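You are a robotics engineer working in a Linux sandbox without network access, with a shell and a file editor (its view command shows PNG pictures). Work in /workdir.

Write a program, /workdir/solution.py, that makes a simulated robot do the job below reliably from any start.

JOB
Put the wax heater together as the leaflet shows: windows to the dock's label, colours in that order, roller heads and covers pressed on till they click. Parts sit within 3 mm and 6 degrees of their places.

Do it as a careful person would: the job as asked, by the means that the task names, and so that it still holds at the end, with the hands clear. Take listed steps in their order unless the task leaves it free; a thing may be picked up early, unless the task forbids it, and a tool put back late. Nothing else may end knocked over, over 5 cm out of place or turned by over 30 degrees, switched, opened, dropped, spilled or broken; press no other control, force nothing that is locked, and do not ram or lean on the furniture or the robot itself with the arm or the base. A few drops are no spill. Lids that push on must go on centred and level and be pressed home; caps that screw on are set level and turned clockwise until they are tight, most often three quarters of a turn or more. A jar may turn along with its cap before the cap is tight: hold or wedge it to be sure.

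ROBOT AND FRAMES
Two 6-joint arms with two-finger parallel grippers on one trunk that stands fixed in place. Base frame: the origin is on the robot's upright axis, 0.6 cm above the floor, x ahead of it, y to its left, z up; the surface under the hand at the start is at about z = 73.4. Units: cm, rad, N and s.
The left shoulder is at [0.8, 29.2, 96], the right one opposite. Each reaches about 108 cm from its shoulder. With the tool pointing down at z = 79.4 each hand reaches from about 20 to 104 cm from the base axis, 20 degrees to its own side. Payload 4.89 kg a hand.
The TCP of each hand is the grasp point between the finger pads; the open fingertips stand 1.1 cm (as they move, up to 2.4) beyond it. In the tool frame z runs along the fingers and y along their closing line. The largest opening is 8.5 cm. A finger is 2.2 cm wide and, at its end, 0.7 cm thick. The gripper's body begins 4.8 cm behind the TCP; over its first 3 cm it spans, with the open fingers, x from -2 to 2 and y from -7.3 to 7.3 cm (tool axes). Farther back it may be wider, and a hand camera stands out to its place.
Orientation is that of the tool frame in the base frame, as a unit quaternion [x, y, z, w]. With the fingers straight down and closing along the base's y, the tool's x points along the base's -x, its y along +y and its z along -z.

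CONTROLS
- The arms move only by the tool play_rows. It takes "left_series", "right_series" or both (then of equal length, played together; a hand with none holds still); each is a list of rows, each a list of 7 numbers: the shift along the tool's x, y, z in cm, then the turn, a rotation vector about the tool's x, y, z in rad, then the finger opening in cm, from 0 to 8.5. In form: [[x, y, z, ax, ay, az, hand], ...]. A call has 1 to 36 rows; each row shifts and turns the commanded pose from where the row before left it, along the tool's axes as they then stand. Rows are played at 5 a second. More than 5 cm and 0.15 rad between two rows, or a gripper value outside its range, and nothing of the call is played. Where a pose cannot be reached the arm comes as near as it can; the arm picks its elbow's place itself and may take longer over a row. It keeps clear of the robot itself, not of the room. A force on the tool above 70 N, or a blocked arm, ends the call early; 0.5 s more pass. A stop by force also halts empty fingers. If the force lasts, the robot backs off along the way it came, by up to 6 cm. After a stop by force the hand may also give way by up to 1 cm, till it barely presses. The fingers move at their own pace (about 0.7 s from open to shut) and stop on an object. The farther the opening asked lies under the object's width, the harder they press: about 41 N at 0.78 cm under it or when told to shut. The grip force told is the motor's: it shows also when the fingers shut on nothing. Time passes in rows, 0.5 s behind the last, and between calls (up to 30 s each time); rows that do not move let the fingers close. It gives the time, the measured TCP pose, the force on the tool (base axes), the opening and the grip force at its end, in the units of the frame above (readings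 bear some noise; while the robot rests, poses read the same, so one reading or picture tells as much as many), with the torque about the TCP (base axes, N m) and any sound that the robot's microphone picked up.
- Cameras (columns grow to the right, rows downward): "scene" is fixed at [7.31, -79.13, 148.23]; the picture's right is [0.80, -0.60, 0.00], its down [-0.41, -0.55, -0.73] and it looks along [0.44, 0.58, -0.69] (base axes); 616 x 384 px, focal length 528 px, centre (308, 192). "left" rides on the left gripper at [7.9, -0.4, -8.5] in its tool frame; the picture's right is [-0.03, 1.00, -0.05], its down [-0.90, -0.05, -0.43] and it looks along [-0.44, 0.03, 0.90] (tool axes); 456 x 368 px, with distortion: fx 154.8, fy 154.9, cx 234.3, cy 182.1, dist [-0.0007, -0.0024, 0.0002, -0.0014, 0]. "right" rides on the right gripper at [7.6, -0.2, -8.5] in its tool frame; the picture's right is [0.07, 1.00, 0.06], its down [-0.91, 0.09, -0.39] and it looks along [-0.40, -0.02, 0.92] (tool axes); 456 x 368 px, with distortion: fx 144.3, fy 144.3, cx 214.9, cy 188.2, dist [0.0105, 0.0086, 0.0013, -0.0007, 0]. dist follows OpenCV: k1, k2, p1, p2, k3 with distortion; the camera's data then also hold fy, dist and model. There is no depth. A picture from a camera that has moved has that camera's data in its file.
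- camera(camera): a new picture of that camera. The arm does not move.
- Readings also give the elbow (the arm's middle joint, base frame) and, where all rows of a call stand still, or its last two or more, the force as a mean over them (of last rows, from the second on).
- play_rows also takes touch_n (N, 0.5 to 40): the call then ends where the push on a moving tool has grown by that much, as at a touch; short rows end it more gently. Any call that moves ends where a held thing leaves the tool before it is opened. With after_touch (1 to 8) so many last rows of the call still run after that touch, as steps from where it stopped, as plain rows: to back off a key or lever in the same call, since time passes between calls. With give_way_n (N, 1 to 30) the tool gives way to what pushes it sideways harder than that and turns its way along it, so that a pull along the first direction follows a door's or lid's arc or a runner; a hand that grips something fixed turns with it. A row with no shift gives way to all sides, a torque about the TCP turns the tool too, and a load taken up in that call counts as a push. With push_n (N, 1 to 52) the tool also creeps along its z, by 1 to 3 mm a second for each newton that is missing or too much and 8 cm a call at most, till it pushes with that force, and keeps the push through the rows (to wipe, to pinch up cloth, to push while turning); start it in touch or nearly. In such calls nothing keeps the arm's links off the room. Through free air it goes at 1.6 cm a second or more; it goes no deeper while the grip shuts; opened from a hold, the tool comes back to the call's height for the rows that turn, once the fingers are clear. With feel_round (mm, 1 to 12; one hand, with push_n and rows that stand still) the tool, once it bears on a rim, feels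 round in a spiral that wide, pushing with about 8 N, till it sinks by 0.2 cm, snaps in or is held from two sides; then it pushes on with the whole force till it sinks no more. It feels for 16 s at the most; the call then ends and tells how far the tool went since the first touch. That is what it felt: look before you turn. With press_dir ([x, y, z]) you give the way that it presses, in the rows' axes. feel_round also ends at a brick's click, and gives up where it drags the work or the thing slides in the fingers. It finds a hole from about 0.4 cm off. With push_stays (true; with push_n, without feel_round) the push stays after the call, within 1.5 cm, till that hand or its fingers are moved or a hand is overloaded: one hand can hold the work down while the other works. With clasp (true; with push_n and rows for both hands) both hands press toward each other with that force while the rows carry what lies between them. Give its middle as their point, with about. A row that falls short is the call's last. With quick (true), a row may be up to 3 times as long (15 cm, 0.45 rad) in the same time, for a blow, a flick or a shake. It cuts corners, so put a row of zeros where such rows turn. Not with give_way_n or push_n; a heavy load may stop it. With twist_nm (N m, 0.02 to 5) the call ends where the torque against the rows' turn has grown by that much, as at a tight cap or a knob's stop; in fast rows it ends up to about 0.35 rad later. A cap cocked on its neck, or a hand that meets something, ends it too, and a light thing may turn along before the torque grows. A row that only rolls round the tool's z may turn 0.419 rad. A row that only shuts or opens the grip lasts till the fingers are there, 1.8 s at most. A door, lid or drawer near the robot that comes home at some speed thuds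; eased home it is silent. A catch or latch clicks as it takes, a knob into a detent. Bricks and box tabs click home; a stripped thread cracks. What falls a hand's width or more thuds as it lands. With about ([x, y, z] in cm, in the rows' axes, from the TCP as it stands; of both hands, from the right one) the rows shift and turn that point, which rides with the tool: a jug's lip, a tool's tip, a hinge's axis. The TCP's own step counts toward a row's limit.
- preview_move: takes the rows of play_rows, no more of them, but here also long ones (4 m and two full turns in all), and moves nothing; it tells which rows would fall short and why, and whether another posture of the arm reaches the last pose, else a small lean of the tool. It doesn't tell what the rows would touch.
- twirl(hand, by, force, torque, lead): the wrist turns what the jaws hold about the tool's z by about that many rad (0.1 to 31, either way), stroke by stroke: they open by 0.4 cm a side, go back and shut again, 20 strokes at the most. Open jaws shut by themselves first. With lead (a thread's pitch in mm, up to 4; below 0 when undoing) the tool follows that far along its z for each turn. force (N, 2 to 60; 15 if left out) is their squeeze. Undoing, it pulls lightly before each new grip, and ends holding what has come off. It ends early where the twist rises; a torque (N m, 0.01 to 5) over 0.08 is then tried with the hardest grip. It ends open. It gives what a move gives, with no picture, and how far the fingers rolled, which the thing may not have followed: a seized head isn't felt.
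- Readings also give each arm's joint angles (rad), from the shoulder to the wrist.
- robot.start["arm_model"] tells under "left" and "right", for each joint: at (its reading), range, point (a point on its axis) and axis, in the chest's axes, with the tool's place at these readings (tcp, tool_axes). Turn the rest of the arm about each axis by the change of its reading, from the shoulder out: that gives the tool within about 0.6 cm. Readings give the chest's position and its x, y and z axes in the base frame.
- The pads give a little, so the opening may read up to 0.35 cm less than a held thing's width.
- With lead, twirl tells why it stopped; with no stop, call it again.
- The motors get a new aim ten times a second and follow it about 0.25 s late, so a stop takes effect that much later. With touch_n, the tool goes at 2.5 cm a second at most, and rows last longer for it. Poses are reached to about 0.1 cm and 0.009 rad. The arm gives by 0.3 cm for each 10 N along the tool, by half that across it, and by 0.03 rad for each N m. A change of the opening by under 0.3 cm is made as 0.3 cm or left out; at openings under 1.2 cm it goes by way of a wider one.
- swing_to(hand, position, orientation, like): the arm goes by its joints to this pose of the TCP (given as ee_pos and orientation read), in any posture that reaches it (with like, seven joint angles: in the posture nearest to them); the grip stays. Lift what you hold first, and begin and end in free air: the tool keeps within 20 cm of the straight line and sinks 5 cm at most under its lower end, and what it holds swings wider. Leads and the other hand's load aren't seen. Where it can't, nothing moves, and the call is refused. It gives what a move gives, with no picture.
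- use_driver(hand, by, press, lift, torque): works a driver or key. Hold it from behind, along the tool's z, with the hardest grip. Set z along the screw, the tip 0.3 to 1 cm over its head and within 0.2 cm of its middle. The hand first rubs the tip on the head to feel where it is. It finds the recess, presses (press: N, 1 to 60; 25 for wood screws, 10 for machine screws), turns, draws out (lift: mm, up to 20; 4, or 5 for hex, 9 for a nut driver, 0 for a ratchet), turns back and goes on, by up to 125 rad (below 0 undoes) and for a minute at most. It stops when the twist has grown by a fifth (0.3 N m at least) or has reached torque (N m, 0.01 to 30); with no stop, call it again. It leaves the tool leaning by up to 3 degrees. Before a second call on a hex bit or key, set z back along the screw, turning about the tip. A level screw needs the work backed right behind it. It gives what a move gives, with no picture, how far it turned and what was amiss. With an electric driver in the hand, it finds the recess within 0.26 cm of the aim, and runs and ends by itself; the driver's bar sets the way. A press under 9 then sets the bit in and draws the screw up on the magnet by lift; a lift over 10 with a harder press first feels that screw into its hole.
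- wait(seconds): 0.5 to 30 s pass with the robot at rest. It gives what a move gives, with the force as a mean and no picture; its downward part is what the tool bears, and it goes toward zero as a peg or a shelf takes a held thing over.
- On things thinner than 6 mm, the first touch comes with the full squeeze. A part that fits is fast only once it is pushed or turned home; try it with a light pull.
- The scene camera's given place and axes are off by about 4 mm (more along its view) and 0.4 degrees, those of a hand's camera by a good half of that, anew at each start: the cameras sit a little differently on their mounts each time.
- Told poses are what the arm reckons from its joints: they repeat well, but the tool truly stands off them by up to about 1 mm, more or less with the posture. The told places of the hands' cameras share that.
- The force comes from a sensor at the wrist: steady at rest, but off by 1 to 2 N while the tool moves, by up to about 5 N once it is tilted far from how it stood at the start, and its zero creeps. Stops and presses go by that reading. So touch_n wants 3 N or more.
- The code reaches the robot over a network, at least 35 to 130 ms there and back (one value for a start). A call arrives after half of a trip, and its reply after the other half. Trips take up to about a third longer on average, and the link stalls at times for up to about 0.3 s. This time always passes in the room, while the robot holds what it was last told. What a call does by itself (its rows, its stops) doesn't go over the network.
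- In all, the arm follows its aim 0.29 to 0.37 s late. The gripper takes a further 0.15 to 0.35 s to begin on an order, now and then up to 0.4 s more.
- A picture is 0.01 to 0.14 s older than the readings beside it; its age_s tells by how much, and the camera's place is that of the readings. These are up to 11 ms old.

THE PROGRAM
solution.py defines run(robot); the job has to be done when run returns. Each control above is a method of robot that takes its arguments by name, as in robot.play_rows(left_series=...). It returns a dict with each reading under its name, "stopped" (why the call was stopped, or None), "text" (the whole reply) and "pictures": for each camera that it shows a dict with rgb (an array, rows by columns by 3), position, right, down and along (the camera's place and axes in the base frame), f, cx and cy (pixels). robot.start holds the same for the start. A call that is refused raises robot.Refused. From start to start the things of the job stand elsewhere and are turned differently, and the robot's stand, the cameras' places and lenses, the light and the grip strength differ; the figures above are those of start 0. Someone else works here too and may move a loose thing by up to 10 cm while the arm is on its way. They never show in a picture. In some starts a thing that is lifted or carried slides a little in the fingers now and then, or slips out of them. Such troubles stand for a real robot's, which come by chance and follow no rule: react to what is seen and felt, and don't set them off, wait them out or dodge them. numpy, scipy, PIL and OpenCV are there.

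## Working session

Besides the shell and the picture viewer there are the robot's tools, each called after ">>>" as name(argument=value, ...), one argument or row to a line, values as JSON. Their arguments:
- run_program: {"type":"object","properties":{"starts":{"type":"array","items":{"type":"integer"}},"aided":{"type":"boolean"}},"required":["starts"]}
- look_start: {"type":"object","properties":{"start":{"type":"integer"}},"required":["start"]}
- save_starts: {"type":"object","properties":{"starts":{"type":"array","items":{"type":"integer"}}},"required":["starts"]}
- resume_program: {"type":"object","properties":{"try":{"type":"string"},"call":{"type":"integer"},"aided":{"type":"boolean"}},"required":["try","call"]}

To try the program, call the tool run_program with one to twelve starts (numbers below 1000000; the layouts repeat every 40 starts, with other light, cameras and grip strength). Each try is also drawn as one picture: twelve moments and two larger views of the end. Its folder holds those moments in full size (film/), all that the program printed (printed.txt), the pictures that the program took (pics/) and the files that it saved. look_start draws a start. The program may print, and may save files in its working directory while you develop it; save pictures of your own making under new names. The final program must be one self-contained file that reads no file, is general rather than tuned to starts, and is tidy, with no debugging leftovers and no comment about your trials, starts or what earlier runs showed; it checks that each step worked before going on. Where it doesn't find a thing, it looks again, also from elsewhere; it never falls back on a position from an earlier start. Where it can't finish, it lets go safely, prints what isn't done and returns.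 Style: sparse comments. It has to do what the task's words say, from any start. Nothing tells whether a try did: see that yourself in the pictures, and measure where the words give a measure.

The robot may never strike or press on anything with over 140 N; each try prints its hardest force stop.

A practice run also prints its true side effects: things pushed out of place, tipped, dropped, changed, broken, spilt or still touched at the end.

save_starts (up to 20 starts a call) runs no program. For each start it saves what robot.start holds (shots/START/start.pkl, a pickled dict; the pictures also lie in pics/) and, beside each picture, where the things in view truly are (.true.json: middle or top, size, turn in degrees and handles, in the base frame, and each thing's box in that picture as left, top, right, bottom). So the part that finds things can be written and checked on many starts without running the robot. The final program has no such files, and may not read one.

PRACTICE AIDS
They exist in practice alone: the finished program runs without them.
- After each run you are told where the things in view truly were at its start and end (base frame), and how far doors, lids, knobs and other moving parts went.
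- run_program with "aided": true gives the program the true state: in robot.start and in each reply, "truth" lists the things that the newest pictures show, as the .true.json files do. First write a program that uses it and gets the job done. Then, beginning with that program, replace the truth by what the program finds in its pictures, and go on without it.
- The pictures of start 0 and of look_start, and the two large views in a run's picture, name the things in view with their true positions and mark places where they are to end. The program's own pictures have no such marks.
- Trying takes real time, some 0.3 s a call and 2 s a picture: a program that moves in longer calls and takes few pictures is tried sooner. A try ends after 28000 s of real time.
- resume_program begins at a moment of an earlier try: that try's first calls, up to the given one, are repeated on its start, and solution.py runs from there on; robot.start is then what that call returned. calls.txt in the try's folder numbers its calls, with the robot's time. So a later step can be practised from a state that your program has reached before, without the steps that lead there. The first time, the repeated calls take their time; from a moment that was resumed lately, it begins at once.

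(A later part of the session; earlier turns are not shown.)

>>> run_program(
  starts=[56,57,58,59,60,61,62,63,64,65,66,67],
  aided=true,
)

```text
start 56: the program ran to its end; ended at 75 s after 66 calls; force stops 0; side effects: none; picture: runs/009_start56/film.png
truly, at the start (base frame, cm): cartridge heater middle [76.8, 21.8, 80.5], turned -102.0 degrees; yellow wax cartridge middle [76.1, -34.6, 79.6], turned -20.0 degrees; cartridge heater middle [86.7, 20.7, 80.5], turned 144.0 degrees; pink wax cartridge middle [71.5, -20.8, 80.8], turned 57.0 degrees; cartridge heater middle [82.2, 32.3, 79.3], turned -102.0 degrees; green wax cartridge middle [84.0, -25.5, 80.8], turned 93.0 degrees; roller head middle [59.5, 3.3, 76.4], turned -100.0 degrees; dust cover middle [88.7, -5.0, 76.9], turned -78.0 degrees; roller head middle [86.7, 8.6, 76.4], turned 71.0 degrees; dust cover middle [61.8, -10.2, 76.9], turned 90.0 degrees; roller head middle [62.8, 12.2, 76.4], turned -74.0 degrees; dust cover middle [93.0, -13.8, 76.9], turned -151.0 degrees; black job board middle [75.6, -1.6, 75.7], turned -85.0 degrees; heater dock middle [80.0, -1.3, 77.0], turned -85.0 degrees
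truly, at the end (base frame, cm): cartridge heater middle [76.8, 21.8, 80.5], turned -102.0 degrees; yellow wax cartridge middle [76.1, -34.6, 79.6], turned -20.0 degrees; cartridge heater middle [86.7, 20.7, 80.5], turned 144.0 degrees; pink wax cartridge middle [71.5, -20.8, 80.8], turned 57.0 degrees; cartridge heater middle [82.2, 32.3, 79.3], turned -102.0 degrees; green wax cartridge middle [84.0, -25.5, 80.8], turned 93.0 degrees; roller head middle [59.5, 3.3, 76.4], turned -100.0 degrees; dust cover middle [88.7, -5.0, 76.9], turned -78.0 degrees; roller head middle [86.7, 8.6, 76.4], turned 71.0 degrees; dust cover middle [61.8, -10.2, 76.9], turned 90.0 degrees; roller head middle [62.8, 12.2, 76.4], turned -74.0 degrees; dust cover middle [93.0, -13.8, 76.9], turned -151.0 degrees
T 63.8473744392395

start 57: the program ran to its end; ended at 75 s after 66 calls; force stops 0; side effects: none; picture: runs/009_start57/film.png
truly, at the start (base frame, cm): cartridge heater middle [55.9, 34.5, 78.9], turned 98.0 degrees; yellow wax cartridge middle [37.6, -27.0, 80.4], turned 77.0 degrees; cartridge heater middle [43.5, 25.9, 80.1], turned 64.0 degrees; pink wax cartridge middle [58.5, -13.3, 80.4], turned 102.0 degrees; cartridge heater middle [51.6, 28.1, 80.1], turned 8.0 degrees; green wax cartridge middle [51.6, -24.1, 80.4], turned 86.0 degrees; roller head middle [60.2, 0.0, 75.9], turned -74.0 degrees; dust cover middle [33.2, 0.6, 76.5], turned 21.0 degrees; roller head middle [46.0, -16.6, 75.9], turned 97.0 degrees; dust cover middle [42.3, 17.3, 76.5], turned -89.0 degrees; roller head middle [61.5, 20.7, 75.9], turned -129.0 degrees; dust cover middle [34.5, 12.4, 76.5], turned -34.0 degrees; heater dock middle [51.7, 0.5, 76.6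], turned -95.0 degrees; wax heater leaflet middle [77.7, -7.0, 86.9], turned -87.0 degrees; black job board middle [47.2, 0.8, 75.3], turned -95.0 degrees; towel middle [80.7, 34.2, 76.1], its own corners [[91.0, 36.6, 75.8], [86.3, 27.0, 73.9], [86.7, 28.1, 74.5], [75.9, 47.1, 74.7]], 23% lying open
truly, at the end (base frame, cm): cartridge heater middle [55.9, 34.5, 78.9], turned 98.0 degrees; yellow wax cartridge middle [37.6, -27.0, 80.4], turned 77.0 degrees; cartridge heater middle [43.5, 25.9, 80.1], turned 64.0 degrees; pink wax cartridge middle [58.5, -13.3, 80.4], turned 102.0 degrees; cartridge heater middle [51.6, 28.1, 80.1], turned 8.0 degrees; green wax cartridge middle [51.6, -24.1, 80.4], turned 86.0 degrees; roller head middle [60.2, 0.0, 75.9], turned -74.0 degrees; dust cover middle [33.2, 0.6, 76.5], turned 21.0 degrees; roller head middle [46.0, -16.6, 75.9], turned 97.0 degrees; dust cover middle [42.3, 17.3, 76.5], turned -89.0 degrees; roller head middle [61.5, 20.7, 75.9], turned -129.0 degrees; dust cover middle [34.5, 12.4, 76.5], turned -34.0 degrees; pump head middle [55.9, -78.0, 80.4], turned -95.0 degrees
T 60.296151638031006

start 58: the program ran to its end; ended at 75 s after 66 calls; force stops 0; side effects: none; picture: runs/009_start58/film.png
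truly, at the start (base frame, cm): cartridge heater middle [48.3, 27.2, 80.2], turned -20.0 degrees; yellow wax cartridge middle [82.9, -40.0, 76.1], turned -173.0 degrees; cartridge heater middle [46.5, 15.2, 81.4], turned -71.0 degrees; pink wax cartridge middle [85.0, -19.3, 81.7], turned 123.0 degrees; cartridge heater middle [53.4, 20.2, 81.4], turned -147.0 degrees; green wax cartridge middle [95.1, -29.9, 77.3], turned 122.0 degrees; roller head middle [41.7, 11.6, 77.3], turned -10.0 degrees; dust cover middle [84.2, -7.7, 77.8], turned 109.0 degrees; roller head middle [53.7, -8.7, 77.3], turned -61.0 degrees; dust cover middle [59.5, -15.5, 77.8], turned 24.0 degrees; roller head middle [66.6, 22.8, 77.3], turned -13.0 degrees; dust cover middle [65.9, -20.4, 77.8], turned 47.0 degrees; black job board middle [66.2, -2.4, 76.6], turned -57.0 degrees; heater dock middle [69.9, 0.1, 77.9], turned -57.0 degrees; towel middle [71.9, 44.5, 77.4], its own corners [[78.5, 52.8, 77.2], [80.7, 42.3, 75.2], [80.4, 43.5, 75.8], [60.1, 51.7, 76.0]], 23% lying open
truly, at the end (base frame, cm): cartridge heater middle [48.3, 27.2, 80.2], turned -20.0 degrees; yellow wax cartridge middle [82.9, -40.0, 76.1], turned -173.0 degrees; cartridge heater middle [46.5, 15.2, 81.4], turned -71.0 degrees; pink wax cartridge middle [85.0, -19.3, 81.7], turned 123.0 degrees; cartridge heater middle [53.4, 20.2, 81.4], turned -147.0 degrees; green wax cartridge middle [95.1, -29.9, 77.3], turned 122.0 degrees; roller head middle [41.7, 11.6, 77.3], turned -10.0 degrees; dust cover middle [84.2, -7.7, 77.8], turned 109.0 degrees; roller head middle [53.7, -8.7, 77.3], turned -61.0 degrees; dust cover middle [59.5, -15.5, 77.8], turned 24.0 degrees; roller head middle [66.6, 22.8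, 77.3], turned -13.0 degrees; dust cover middle [65.9, -20.4, 77.8], turned 47.0 degrees
T 59.37844276428223

start 59: the program ran to its end; ended at 78 s after 66 calls; force stops 0; side effects: none; picture: runs/009_start59/film.png
truly, at the start (base frame, cm): cartridge heater middle [51.7, 7.0, 80.9], turned -140.0 degrees; yellow wax cartridge middle [60.5, -25.3, 80.0], turned -169.0 degrees; cartridge heater middle [54.6, 24.2, 80.9], turned -92.0 degrees; pink wax cartridge middle [79.0, -5.6, 81.2], turned 4.0 degrees; cartridge heater middle [78.8, 31.9, 80.9], turned -46.0 degrees; green wax cartridge middle [62.9, -14.8, 81.2], turned -100.0 degrees; roller head middle [85.0, 27.9, 76.7], turned -12.0 degrees; dust cover middle [45.0, -10.1, 77.3], turned 71.0 degrees; roller head middle [53.8, 39.7, 75.8], turned 55.0 degrees; dust cover middle [47.3, -22.9, 76.8], turned 35.0 degrees; roller head middle [64.6, 41.9, 75.5], turned -78.0 degrees; dust cover middle [74.0, -10.4, 77.3], turned -45.0 degrees; heater dock middle [70.5, 5.6, 77.4], turned -103.0 degrees; black job board middle [66.1, 6.6, 76.1], turned -103.0 degrees
truly, at the end (base frame, cm): cartridge heater middle [51.7, 7.0, 80.9], turned -140.0 degrees; yellow wax cartridge middle [60.5, -25.3, 80.0], turned -169.0 degrees; cartridge heater middle [54.6, 24.2, 80.9], turned -92.0 degrees; pink wax cartridge middle [79.0, -5.6, 81.2], turned 4.0 degrees; cartridge heater middle [78.8, 31.9, 80.9], turned -46.0 degrees; green wax cartridge middle [62.9, -14.8, 81.2], turned -100.0 degrees; roller head middle [85.0, 27.9, 76.7], turned -12.0 degrees; dust cover middle [45.0, -10.1, 77.3], turned 71.0 degrees; roller head middle [53.8, 39.7, 75.8], turned 55.0 degrees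; dust cover middle [47.3, -22.9, 76.8], turned 35.0 degrees; dust cover middle [74.0, -10.4, 77.3], turned -45.0 degrees; pump head middle [63.4, -72.7, 81.2], turned -103.0 degrees
T 65.72085189819336

start 60: the program ran to its end; ended at 72 s after 66 calls; force stops 0; side effects: none; picture: runs/009_start60/film.png
truly, at the start (base frame, cm): cartridge heater middle [26.1, 35.8, 77.0], turned -86.0 degrees; yellow wax cartridge middle [40.2, -35.8, 79.8], turned -159.0 degrees; cartridge heater middle [50.6, 22.6, 80.7], turned 4.0 degrees; pink wax cartridge middle [52.7, -39.3, 76.5], turned -171.0 degrees; cartridge heater middle [46.2, 32.5, 79.5], turned -165.0 degrees; green wax cartridge middle [39.4, -11.1, 81.0], turned -150.0 degrees; roller head middle [35.4, 18.5, 76.5], turned 4.0 degrees; dust cover middle [28.8, -20.8, 77.1], turned 50.0 degrees; roller head middle [32.2, 2.5, 76.5], turned -162.0 degrees; dust cover middle [43.7, 18.0, 77.1], turned 116.0 degrees; roller head middle [57.1, 7.3, 76.5], turned -36.0 degrees; dust cover middle [58.1, -10.2, 77.1], turned -123.0 degrees; towel middle [70.0, 37.6, 76.6], its own corners [[79.7, 41.8, 76.4], [76.7, 31.6, 74.4], [77.0, 32.7, 75.0], [63.0, 49.5, 75.3]], 23% lying open; wax heater leaflet middle [73.5, -1.0, 87.4], turned -87.0 degrees; heater dock middle [47.4, -0.7, 77.2], turned -85.0 degrees; black job board middle [43.0, -1.1, 75.9], turned -85.0 degrees
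truly, at the end (base frame, cm): cartridge heater middle [26.1, 35.8, 77.0], turned -86.0 degrees; yellow wax cartridge middle [40.2, -35.8, 79.8], turned -159.0 degrees; cartridge heater middle [50.6, 22.6, 80.7], turned 4.0 degrees; pink wax cartridge middle [52.7, -39.3, 76.5], turned -171.0 degrees; cartridge heater middle [46.2, 32.5, 79.5], turned -165.0 degrees; green wax cartridge middle [39.4, -11.1, 81.0], turned -150.0 degrees; roller head middle [35.4, 18.5, 76.5], turned 4.0 degrees; dust cover middle [28.8, -20.8, 77.1], turned 50.0 degrees; roller head middle [32.2, 2.5, 76.5], turned -162.0 degrees; dust cover middle [43.7, 18.0, 77.1], turned 116.0 degrees; roller head middle [57.1, 7.3, 76.5], turned -36.0 degrees; dust cover middle [58.1, -10.2, 77.1], turned -123.0 degrees; pump head middle [65.5, -77.2, 81.0], turned -85.0 degrees
T 61.354849100112915

start 61: the program ran to its end; ended at 76 s after 66 calls; force stops 0; side effects: none; picture: runs/009_start61/film.png
truly, at the start (base frame, cm): cartridge heater middle [62.5, 21.3, 81.5], turned -45.0 degrees; yellow wax cartridge middle [75.0, -38.6, 76.1], turned -175.0 degrees; cartridge heater middle [68.5, 27.8, 81.5], turned 82.0 degrees; pink wax cartridge middle [80.3, -21.3, 81.8], turned -114.0 degrees; cartridge heater middle [84.8, 27.7, 81.5], turned 166.0 degrees; green wax cartridge middle [63.6, -40.9, 76.1], turned 152.0 degrees; roller head middle [61.8, 2.1, 77.3], turned -49.0 degrees; dust cover middle [66.1, -15.3, 77.9], turned 91.0 degrees; roller head middle [59.5, 10.4, 77.3], turned -17.0 degrees; dust cover middle [67.7, 13.6, 77.9], turned -85.0 degrees; roller head middle [75.6, 21.2, 77.3], turned -16.0 degrees; dust cover middle [87.0,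 -14.5, 77.9], turned 19.0 degrees; heater dock middle [80.4, 1.2, 78.0], turned -86.0 degrees; black job board middle [75.9, 0.8, 76.7], turned -86.0 degrees
truly, at the end (base frame, cm): cartridge heater middle [62.5, 21.3, 81.5], turned -45.0 degrees; yellow wax cartridge middle [75.0, -38.6, 76.1], turned -175.0 degrees; pink wax cartridge middle [80.3, -21.3, 81.8], turned -114.0 degrees; cartridge heater middle [84.8, 27.7, 81.5], turned 166.0 degrees; green wax cartridge middle [63.6, -40.9, 76.1], turned 152.0 degrees; roller head middle [61.8, 2.1, 77.3], turned -49.0 degrees; dust cover middle [66.1, -15.3, 77.9], turned 91.0 degrees; roller head middle [59.5, 10.4, 77.3], turned -17.0 degrees; dust cover middle [67.7, 13.6, 77.9], turned -85.0 degrees; roller head middle [75.6, 21.2, 77.3], turned -16.0 degrees; dust cover middle [87.0, -14.5, 77.9], turned 19.0 degrees
T 55.34407901763916

start 62: the program ran to its end; ended at 72 s after 66 calls; force stops 0; side effects: none; picture: runs/009_start62/film.png
truly, at the start (base frame, cm): cartridge heater middle [84.3, 21.5, 80.8], turned 141.0 degrees; yellow wax cartridge middle [66.4, -29.8, 81.1], turned 125.0 degrees; cartridge heater middle [67.5, 14.2, 80.8], turned 116.0 degrees; pink wax cartridge middle [71.4, -35.7, 79.9], turned 177.0 degrees; cartridge heater middle [78.9, 18.3, 80.8], turned -21.0 degrees; green wax cartridge middle [78.6, -6.6, 81.1], turned -161.0 degrees; roller head middle [53.9, 27.4, 76.6], turned -56.0 degrees; dust cover middle [64.1, -18.9, 77.2], turned -118.0 degrees; roller head middle [60.3, 22.3, 76.6], turned -177.0 degrees; dust cover middle [56.8, -6.5, 77.2], turned -5.0 degrees; roller head middle [81.2, 9.8, 76.6], turned 105.0 degrees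; dust cover middle [73.6, -20.4, 77.2], turned -4.0 degrees; black job board middle [66.6, -3.1, 76.0], turned -94.0 degrees; heater dock middle [71.1, -3.4, 77.3], turned -94.0 degrees
truly, at the end (base frame, cm): cartridge heater middle [84.3, 21.5, 80.8], turned 141.0 degrees; yellow wax cartridge middle [66.4, -29.8, 81.1], turned 125.0 degrees; cartridge heater middle [67.5, 14.2, 80.8], turned 116.0 degrees; pink wax cartridge middle [71.4, -35.7, 79.9], turned 177.0 degrees; cartridge heater middle [78.9, 18.3, 80.8], turned -21.0 degrees; green wax cartridge middle [78.6, -6.6, 81.1], turned -161.0 degrees; roller head middle [53.9, 27.4, 76.6], turned -56.0 degrees; dust cover middle [64.1, -18.9, 77.2], turned -118.0 degrees; roller head middle [60.3, 22.3, 76.6], turned -177.0 degrees; dust cover middle [56.8, -6.5, 77.2], turned -5.0 degrees; roller head middle [81.2, 9.8, 76.6], turned 105.0 degrees; dust cover middle [73.6, -20.4, 77.2], turned -4.0 degrees
T 62.2109808921814

start 63: the program ran to its end; ended at 76 s after 66 calls; force stops 0; side effects: none; picture: runs/009_start63/film.png
truly, at the start (base frame, cm): cartridge heater middle [57.1, 10.0, 80.2], turned 46.0 degrees; yellow wax cartridge middle [53.2, -46.0, 74.8], turned 5.0 degrees; cartridge heater middle [38.4, -3.2, 80.2], turned -105.0 degrees; pink wax cartridge middle [53.9, -33.5, 80.5], turned 90.0 degrees; cartridge heater middle [53.7, 30.7, 76.5], turned -91.0 degrees; green wax cartridge middle [36.4, -45.7, 74.8], turned -6.0 degrees; roller head middle [33.1, -4.7, 76.0], turned -89.0 degrees; dust cover middle [41.7, -21.2, 76.6], turned -108.0 degrees; roller head middle [46.3, -28.0, 76.0], turned -17.0 degrees; dust cover middle [34.8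, -13.1, 76.6], turned 167.0 degrees; roller head middle [41.4, 23.9, 74.8], turned -128.0 degrees; dust cover middle [61.5, -37.4, 76.6], turned -143.0 degrees; towel middle [78.3, 26.9, 76.1], its own corners [[88.5, 30.1, 75.9], [84.4, 20.2, 73.9], [84.8, 21.3, 74.5], [72.5, 39.4, 74.8]], 23% lying open; heater dock middle [52.1, -9.0, 76.7], turned -90.0 degrees; black job board middle [47.6, -9.0, 75.4], turned -90.0 degrees; torn diaphragm middle [74.8, -73.1, 74.7], turned -101.0 degrees
truly, at the end (base frame, cm): cartridge heater middle [57.1, 10.0, 80.2], turned 46.0 degrees; yellow wax cartridge middle [53.2, -46.0, 74.8], turned 5.0 degrees; cartridge heater middle [38.4, -3.2, 80.2], turned -105.0 degrees; pink wax cartridge middle [53.9, -33.5, 80.5], turned 90.0 degrees; cartridge heater middle [53.7, 30.7, 76.5], turned -91.0 degrees; green wax cartridge middle [36.4, -45.7, 74.8], turned -6.0 degrees; roller head middle [33.1, -4.7, 76.0], turned -89.0 degrees; dust cover middle [41.7, -21.2, 76.6], turned -108.0 degrees; roller head middle [46.3, -28.0, 76.0], turned -17.0 degrees; dust cover middle [34.8, -13.1, 76.6], turned 167.0 degrees; roller head middle [41.4, 23.9, 74.8], turned -128.0 degrees; dust cover middle [61.5, -37.4, 76.6], turned -143.0 degrees
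T 59.599101543426514

start 64: the program ran to its end; ended at 73 s after 66 calls; force stops 0; side effects: none; picture: runs/009_start64/film.png
truly, at the start (base frame, cm): cartridge heater middle [25.3, 24.4, 79.7], turned -74.0 degrees; yellow wax cartridge middle [34.7, -26.4, 78.8], turned 131.0 degrees; cartridge heater middle [30.4, 47.0, 76.0], turned 92.0 degrees; pink wax cartridge middle [43.2, -31.5, 74.3], turned -6.0 degrees; cartridge heater middle [46.3, 39.7, 78.5], turned 86.0 degrees; green wax cartridge middle [51.4, -17.0, 80.0], turned -64.0 degrees; roller head middle [54.5, 34.4, 75.5], turned -31.0 degrees; dust cover middle [24.7, -26.1, 74.9], turned 170.0 degrees; roller head middle [32.6, 31.4, 75.5], turned -106.0 degrees; dust cover middle [53.5, -4.0, 76.1], turned 100.0 degrees; roller head middle [55.9, 23.3, 75.5], turned 53.0 degrees; dust cover middle [53.8, 9.1, 76.1], turned -174.0 degrees; wax heater leaflet middle [73.4, -0.4, 86.4], turned -93.0 degrees; towel middle [72.6, 41.9, 75.6], its own corners [[82.8, 44.9, 75.4], [78.5, 35.1, 73.5], [78.9, 36.2, 74.0], [67.1, 54.5, 74.3]], 23% lying open; heater dock middle [45.5, 6.6, 76.2], turned -92.0 degrees; black job board middle [41.0, 6.8, 74.9], turned -92.0 degrees
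truly, at the end (base frame, cm): cartridge heater middle [25.3, 24.4, 79.7], turned -74.0 degrees; yellow wax cartridge middle [34.7, -26.4, 78.8], turned 131.0 degrees; cartridge heater middle [30.4, 47.0, 76.0], turned 92.0 degrees; pink wax cartridge middle [43.2, -31.5, 74.3], turned -6.0 degrees; cartridge heater middle [46.3, 39.7, 78.5], turned 86.0 degrees; green wax cartridge middle [51.4, -17.0, 80.0], turned -64.0 degrees; roller head middle [54.5, 34.4, 75.5], turned -31.0 degrees; dust cover middle [24.7, -26.1, 74.9], turned 170.0 degrees; roller head middle [32.6, 31.4, 75.5], turned -106.0 degrees; dust cover middle [53.5, -4.0, 76.1], turned 100.0 degrees; roller head middle [55.9, 23.3, 75.5], turned 53.0 degrees; dust cover middle [53.8, 9.1, 76.1], turned -174.0 degrees; pump head middle [54.0, -71.5, 80.0], turned -92.0 degrees
T 60.21319270133972

start 65: the program ran to its end; ended at 81 s after 66 calls; force stops 0; side effects: none; picture: runs/009_start65/film.png
truly, at the start (base frame, cm): cartridge heater middle [73.3, 18.5, 80.9], turned 83.0 degrees; yellow wax cartridge middle [85.7, -36.4, 75.6], turned -130.0 degrees; cartridge heater middle [47.8, 24.4, 79.7], turned 20.0 degrees; pink wax cartridge middle [80.6, -14.9, 81.2], turned -138.0 degrees; cartridge heater middle [58.3, 25.4, 80.9], turned -99.0 degrees; green wax cartridge middle [85.5, -19.4, 81.2], turned 122.0 degrees; roller head middle [66.8, -15.7, 76.8], turned 125.0 degrees; dust cover middle [53.0, -8.4, 77.3], turned -118.0 degrees; roller head middle [40.2, 18.8, 75.6], turned -149.0 degrees; dust cover middle [45.2, 10.8, 77.3], turned 16.0 degrees; roller head middle [74.7, 11.4, 76.8], turned -1.0 degrees; dust cover middle [81.5, 0.4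, 77.3], turned -43.0 degrees; heater dock middle [71.0, 0.5, 77.4], turned -59.0 degrees; towel middle [74.4, 44.8, 76.9], its own corners [[81.3, 52.9, 76.7], [83.1, 42.3, 74.7], [82.8, 43.5, 75.3], [62.8, 52.4, 75.5]], 23% lying open; wax heater leaflet middle [95.7, 16.7, 87.7], turned -62.0 degrees; black job board middle [67.2, -1.9, 76.1], turned -59.0 degrees
truly, at the end (base frame, cm): cartridge heater middle [73.3, 18.5, 80.9], turned 83.0 degrees; yellow wax cartridge middle [85.7, -36.4, 75.6], turned -130.0 degrees; cartridge heater middle [47.8, 24.4, 79.7], turned 20.0 degrees; pink wax cartridge middle [80.6, -14.9, 81.2], turned -138.0 degrees; cartridge heater middle [58.3, 25.4, 80.9], turned -99.0 degrees; green wax cartridge middle [85.5, -19.4, 81.2], turned 122.0 degrees; roller head middle [66.8, -15.7, 76.8], turned 125.0 degrees; dust cover middle [53.0, -8.4, 77.3], turned -118.0 degrees; roller head middle [40.2, 18.8, 75.6], turned -149.0 degrees; dust cover middle [45.2, 10.8, 77.3], turned 16.0 degrees; roller head middle [74.7, 11.4, 76.8], turned -1.0 degrees; dust cover middle [81.5, 0.4, 77.3], turned -43.0 degrees
T 66.88485932350159

start 66: the program ran to its end; ended at 80 s after 66 calls; force stops 0; side effects: none; picture: runs/009_start66/film.png
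truly, at the start (base frame, cm): cartridge heater middle [58.9, 37.7, 75.7], turned 151.0 degrees; yellow wax cartridge middle [52.3, -24.9, 80.8], turned 81.0 degrees; cartridge heater middle [73.3, 23.3, 80.5], turned 104.0 degrees; pink wax cartridge middle [56.9, -23.8, 80.8], turned 73.0 degrees; cartridge heater middle [61.9, 32.1, 79.3], turned 75.0 degrees; green wax cartridge middle [68.8, -32.8, 80.8], turned 18.0 degrees; roller head middle [56.4, 14.0, 76.3], turned 146.0 degrees; dust cover middle [38.2, -27.6, 76.9], turned 46.0 degrees; roller head middle [47.8, 4.6, 76.3], turned -169.0 degrees; dust cover middle [61.3, -34.4, 76.4], turned -124.0 degrees; roller head middle [58.1, 20.1, 76.3], turned -33.0 degrees; dust cover middle [46.1, -3.0, 76.9], turned -123.0 degrees; heater dock middle [63.1, -1.8, 77.0], turned -99.0 degrees; black job board middle [58.7, -1.1, 75.7], turned -99.0 degrees; wax heater leaflet middle [88.1, -10.6, 87.2], turned -98.0 degrees
truly, at the end (base frame, cm): cartridge heater middle [58.9, 37.7, 75.7], turned 151.0 degrees; yellow wax cartridge middle [52.3, -24.9, 80.8], turned 81.0 degrees; cartridge heater middle [73.3, 23.3, 80.5], turned 104.0 degrees; pink wax cartridge middle [56.9, -23.8, 80.8], turned 73.0 degrees; cartridge heater middle [61.9, 32.1, 79.3], turned 75.0 degrees; green wax cartridge middle [68.8, -32.8, 80.8], turned 18.0 degrees; roller head middle [56.4, 14.0, 76.3], turned 146.0 degrees; dust cover middle [38.2, -27.6, 76.9], turned 46.0 degrees; roller head middle [47.8, 4.6, 76.3], turned -169.0 degrees; dust cover middle [61.3, -34.4, 76.4], turned -124.0 degrees; roller head middle [58.1, 20.1, 76.3], turned -33.0 degrees; dust cover middle [46.1, -3.0, 76.9], turned -123.0 degrees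; pump head middle [61.6, -80.3, 80.8], turned -99.0 degrees
T 66.16039443016052

start 67: the program ran to its end; ended at 73 s after 66 calls; force stops 0; side effects: none; picture: runs/009_start67/film.png
truly, at the start (base frame, cm): cartridge heater middle [70.1, 16.6, 79.6], turned 123.0 degrees; yellow wax cartridge middle [51.8, -35.1, 74.2], turned -175.0 degrees; cartridge heater middle [62.9, 40.3, 75.9], turned -141.0 degrees; pink wax cartridge middle [63.2, -23.6, 79.9], turned -66.0 degrees; cartridge heater middle [67.1, 26.9, 79.6], turned -173.0 degrees; green wax cartridge middle [57.1, -21.9, 79.9], turned 80.0 degrees; roller head middle [57.6, 20.8, 75.4], turned -173.0 degrees; dust cover middle [36.3, -28.1, 74.8], turned 171.0 degrees; roller head middle [66.1, -11.1, 75.4], turned -10.0 degrees; dust cover middle [46.2, 7.1, 76.0], turned -85.0 degrees; roller head middle [46.2, 15.7, 75.4], turned -10.0 degrees; dust cover middle [48.6, 22.3, 76.0], turned -73.0 degrees; heater dock middle [59.6, 2.6, 76.1], turned -101.0 degrees; black job board middle [55.2, 3.4, 74.8], turned -101.0 degrees; wax heater leaflet middle [87.0, -9.4, 86.3], turned -116.0 degrees
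truly, at the end (base frame, cm): cartridge heater middle [70.1, 16.6, 79.6], turned 123.0 degrees; yellow wax cartridge middle [51.8, -35.1, 74.2], turned -175.0 degrees; cartridge heater middle [62.9, 40.3, 75.9], turned -141.0 degrees; pink wax cartridge middle [63.2, -23.6, 79.9], turned -66.0 degrees; cartridge heater middle [67.1, 26.9, 79.6], turned -173.0 degrees; green wax cartridge middle [57.1, -21.9, 79.9], turned 80.0 degrees; roller head middle [57.6, 20.8, 75.4], turned -173.0 degrees; dust cover middle [36.3, -28.1, 74.8], turned 171.0 degrees; roller head middle [66.1, -11.1, 75.4], turned -10.0 degrees; dust cover middle [46.2, 7.1, 76.0], turned -85.0 degrees; roller head middle [46.2, 15.7, 75.4], turned -10.0 degrees; dust cover middle [48.6, 22.3, 76.0], turned -73.0 degrees; pump head middle [56.2, -75.9, 79.9], turned -101.0 degrees
T 62.70170521736145
```

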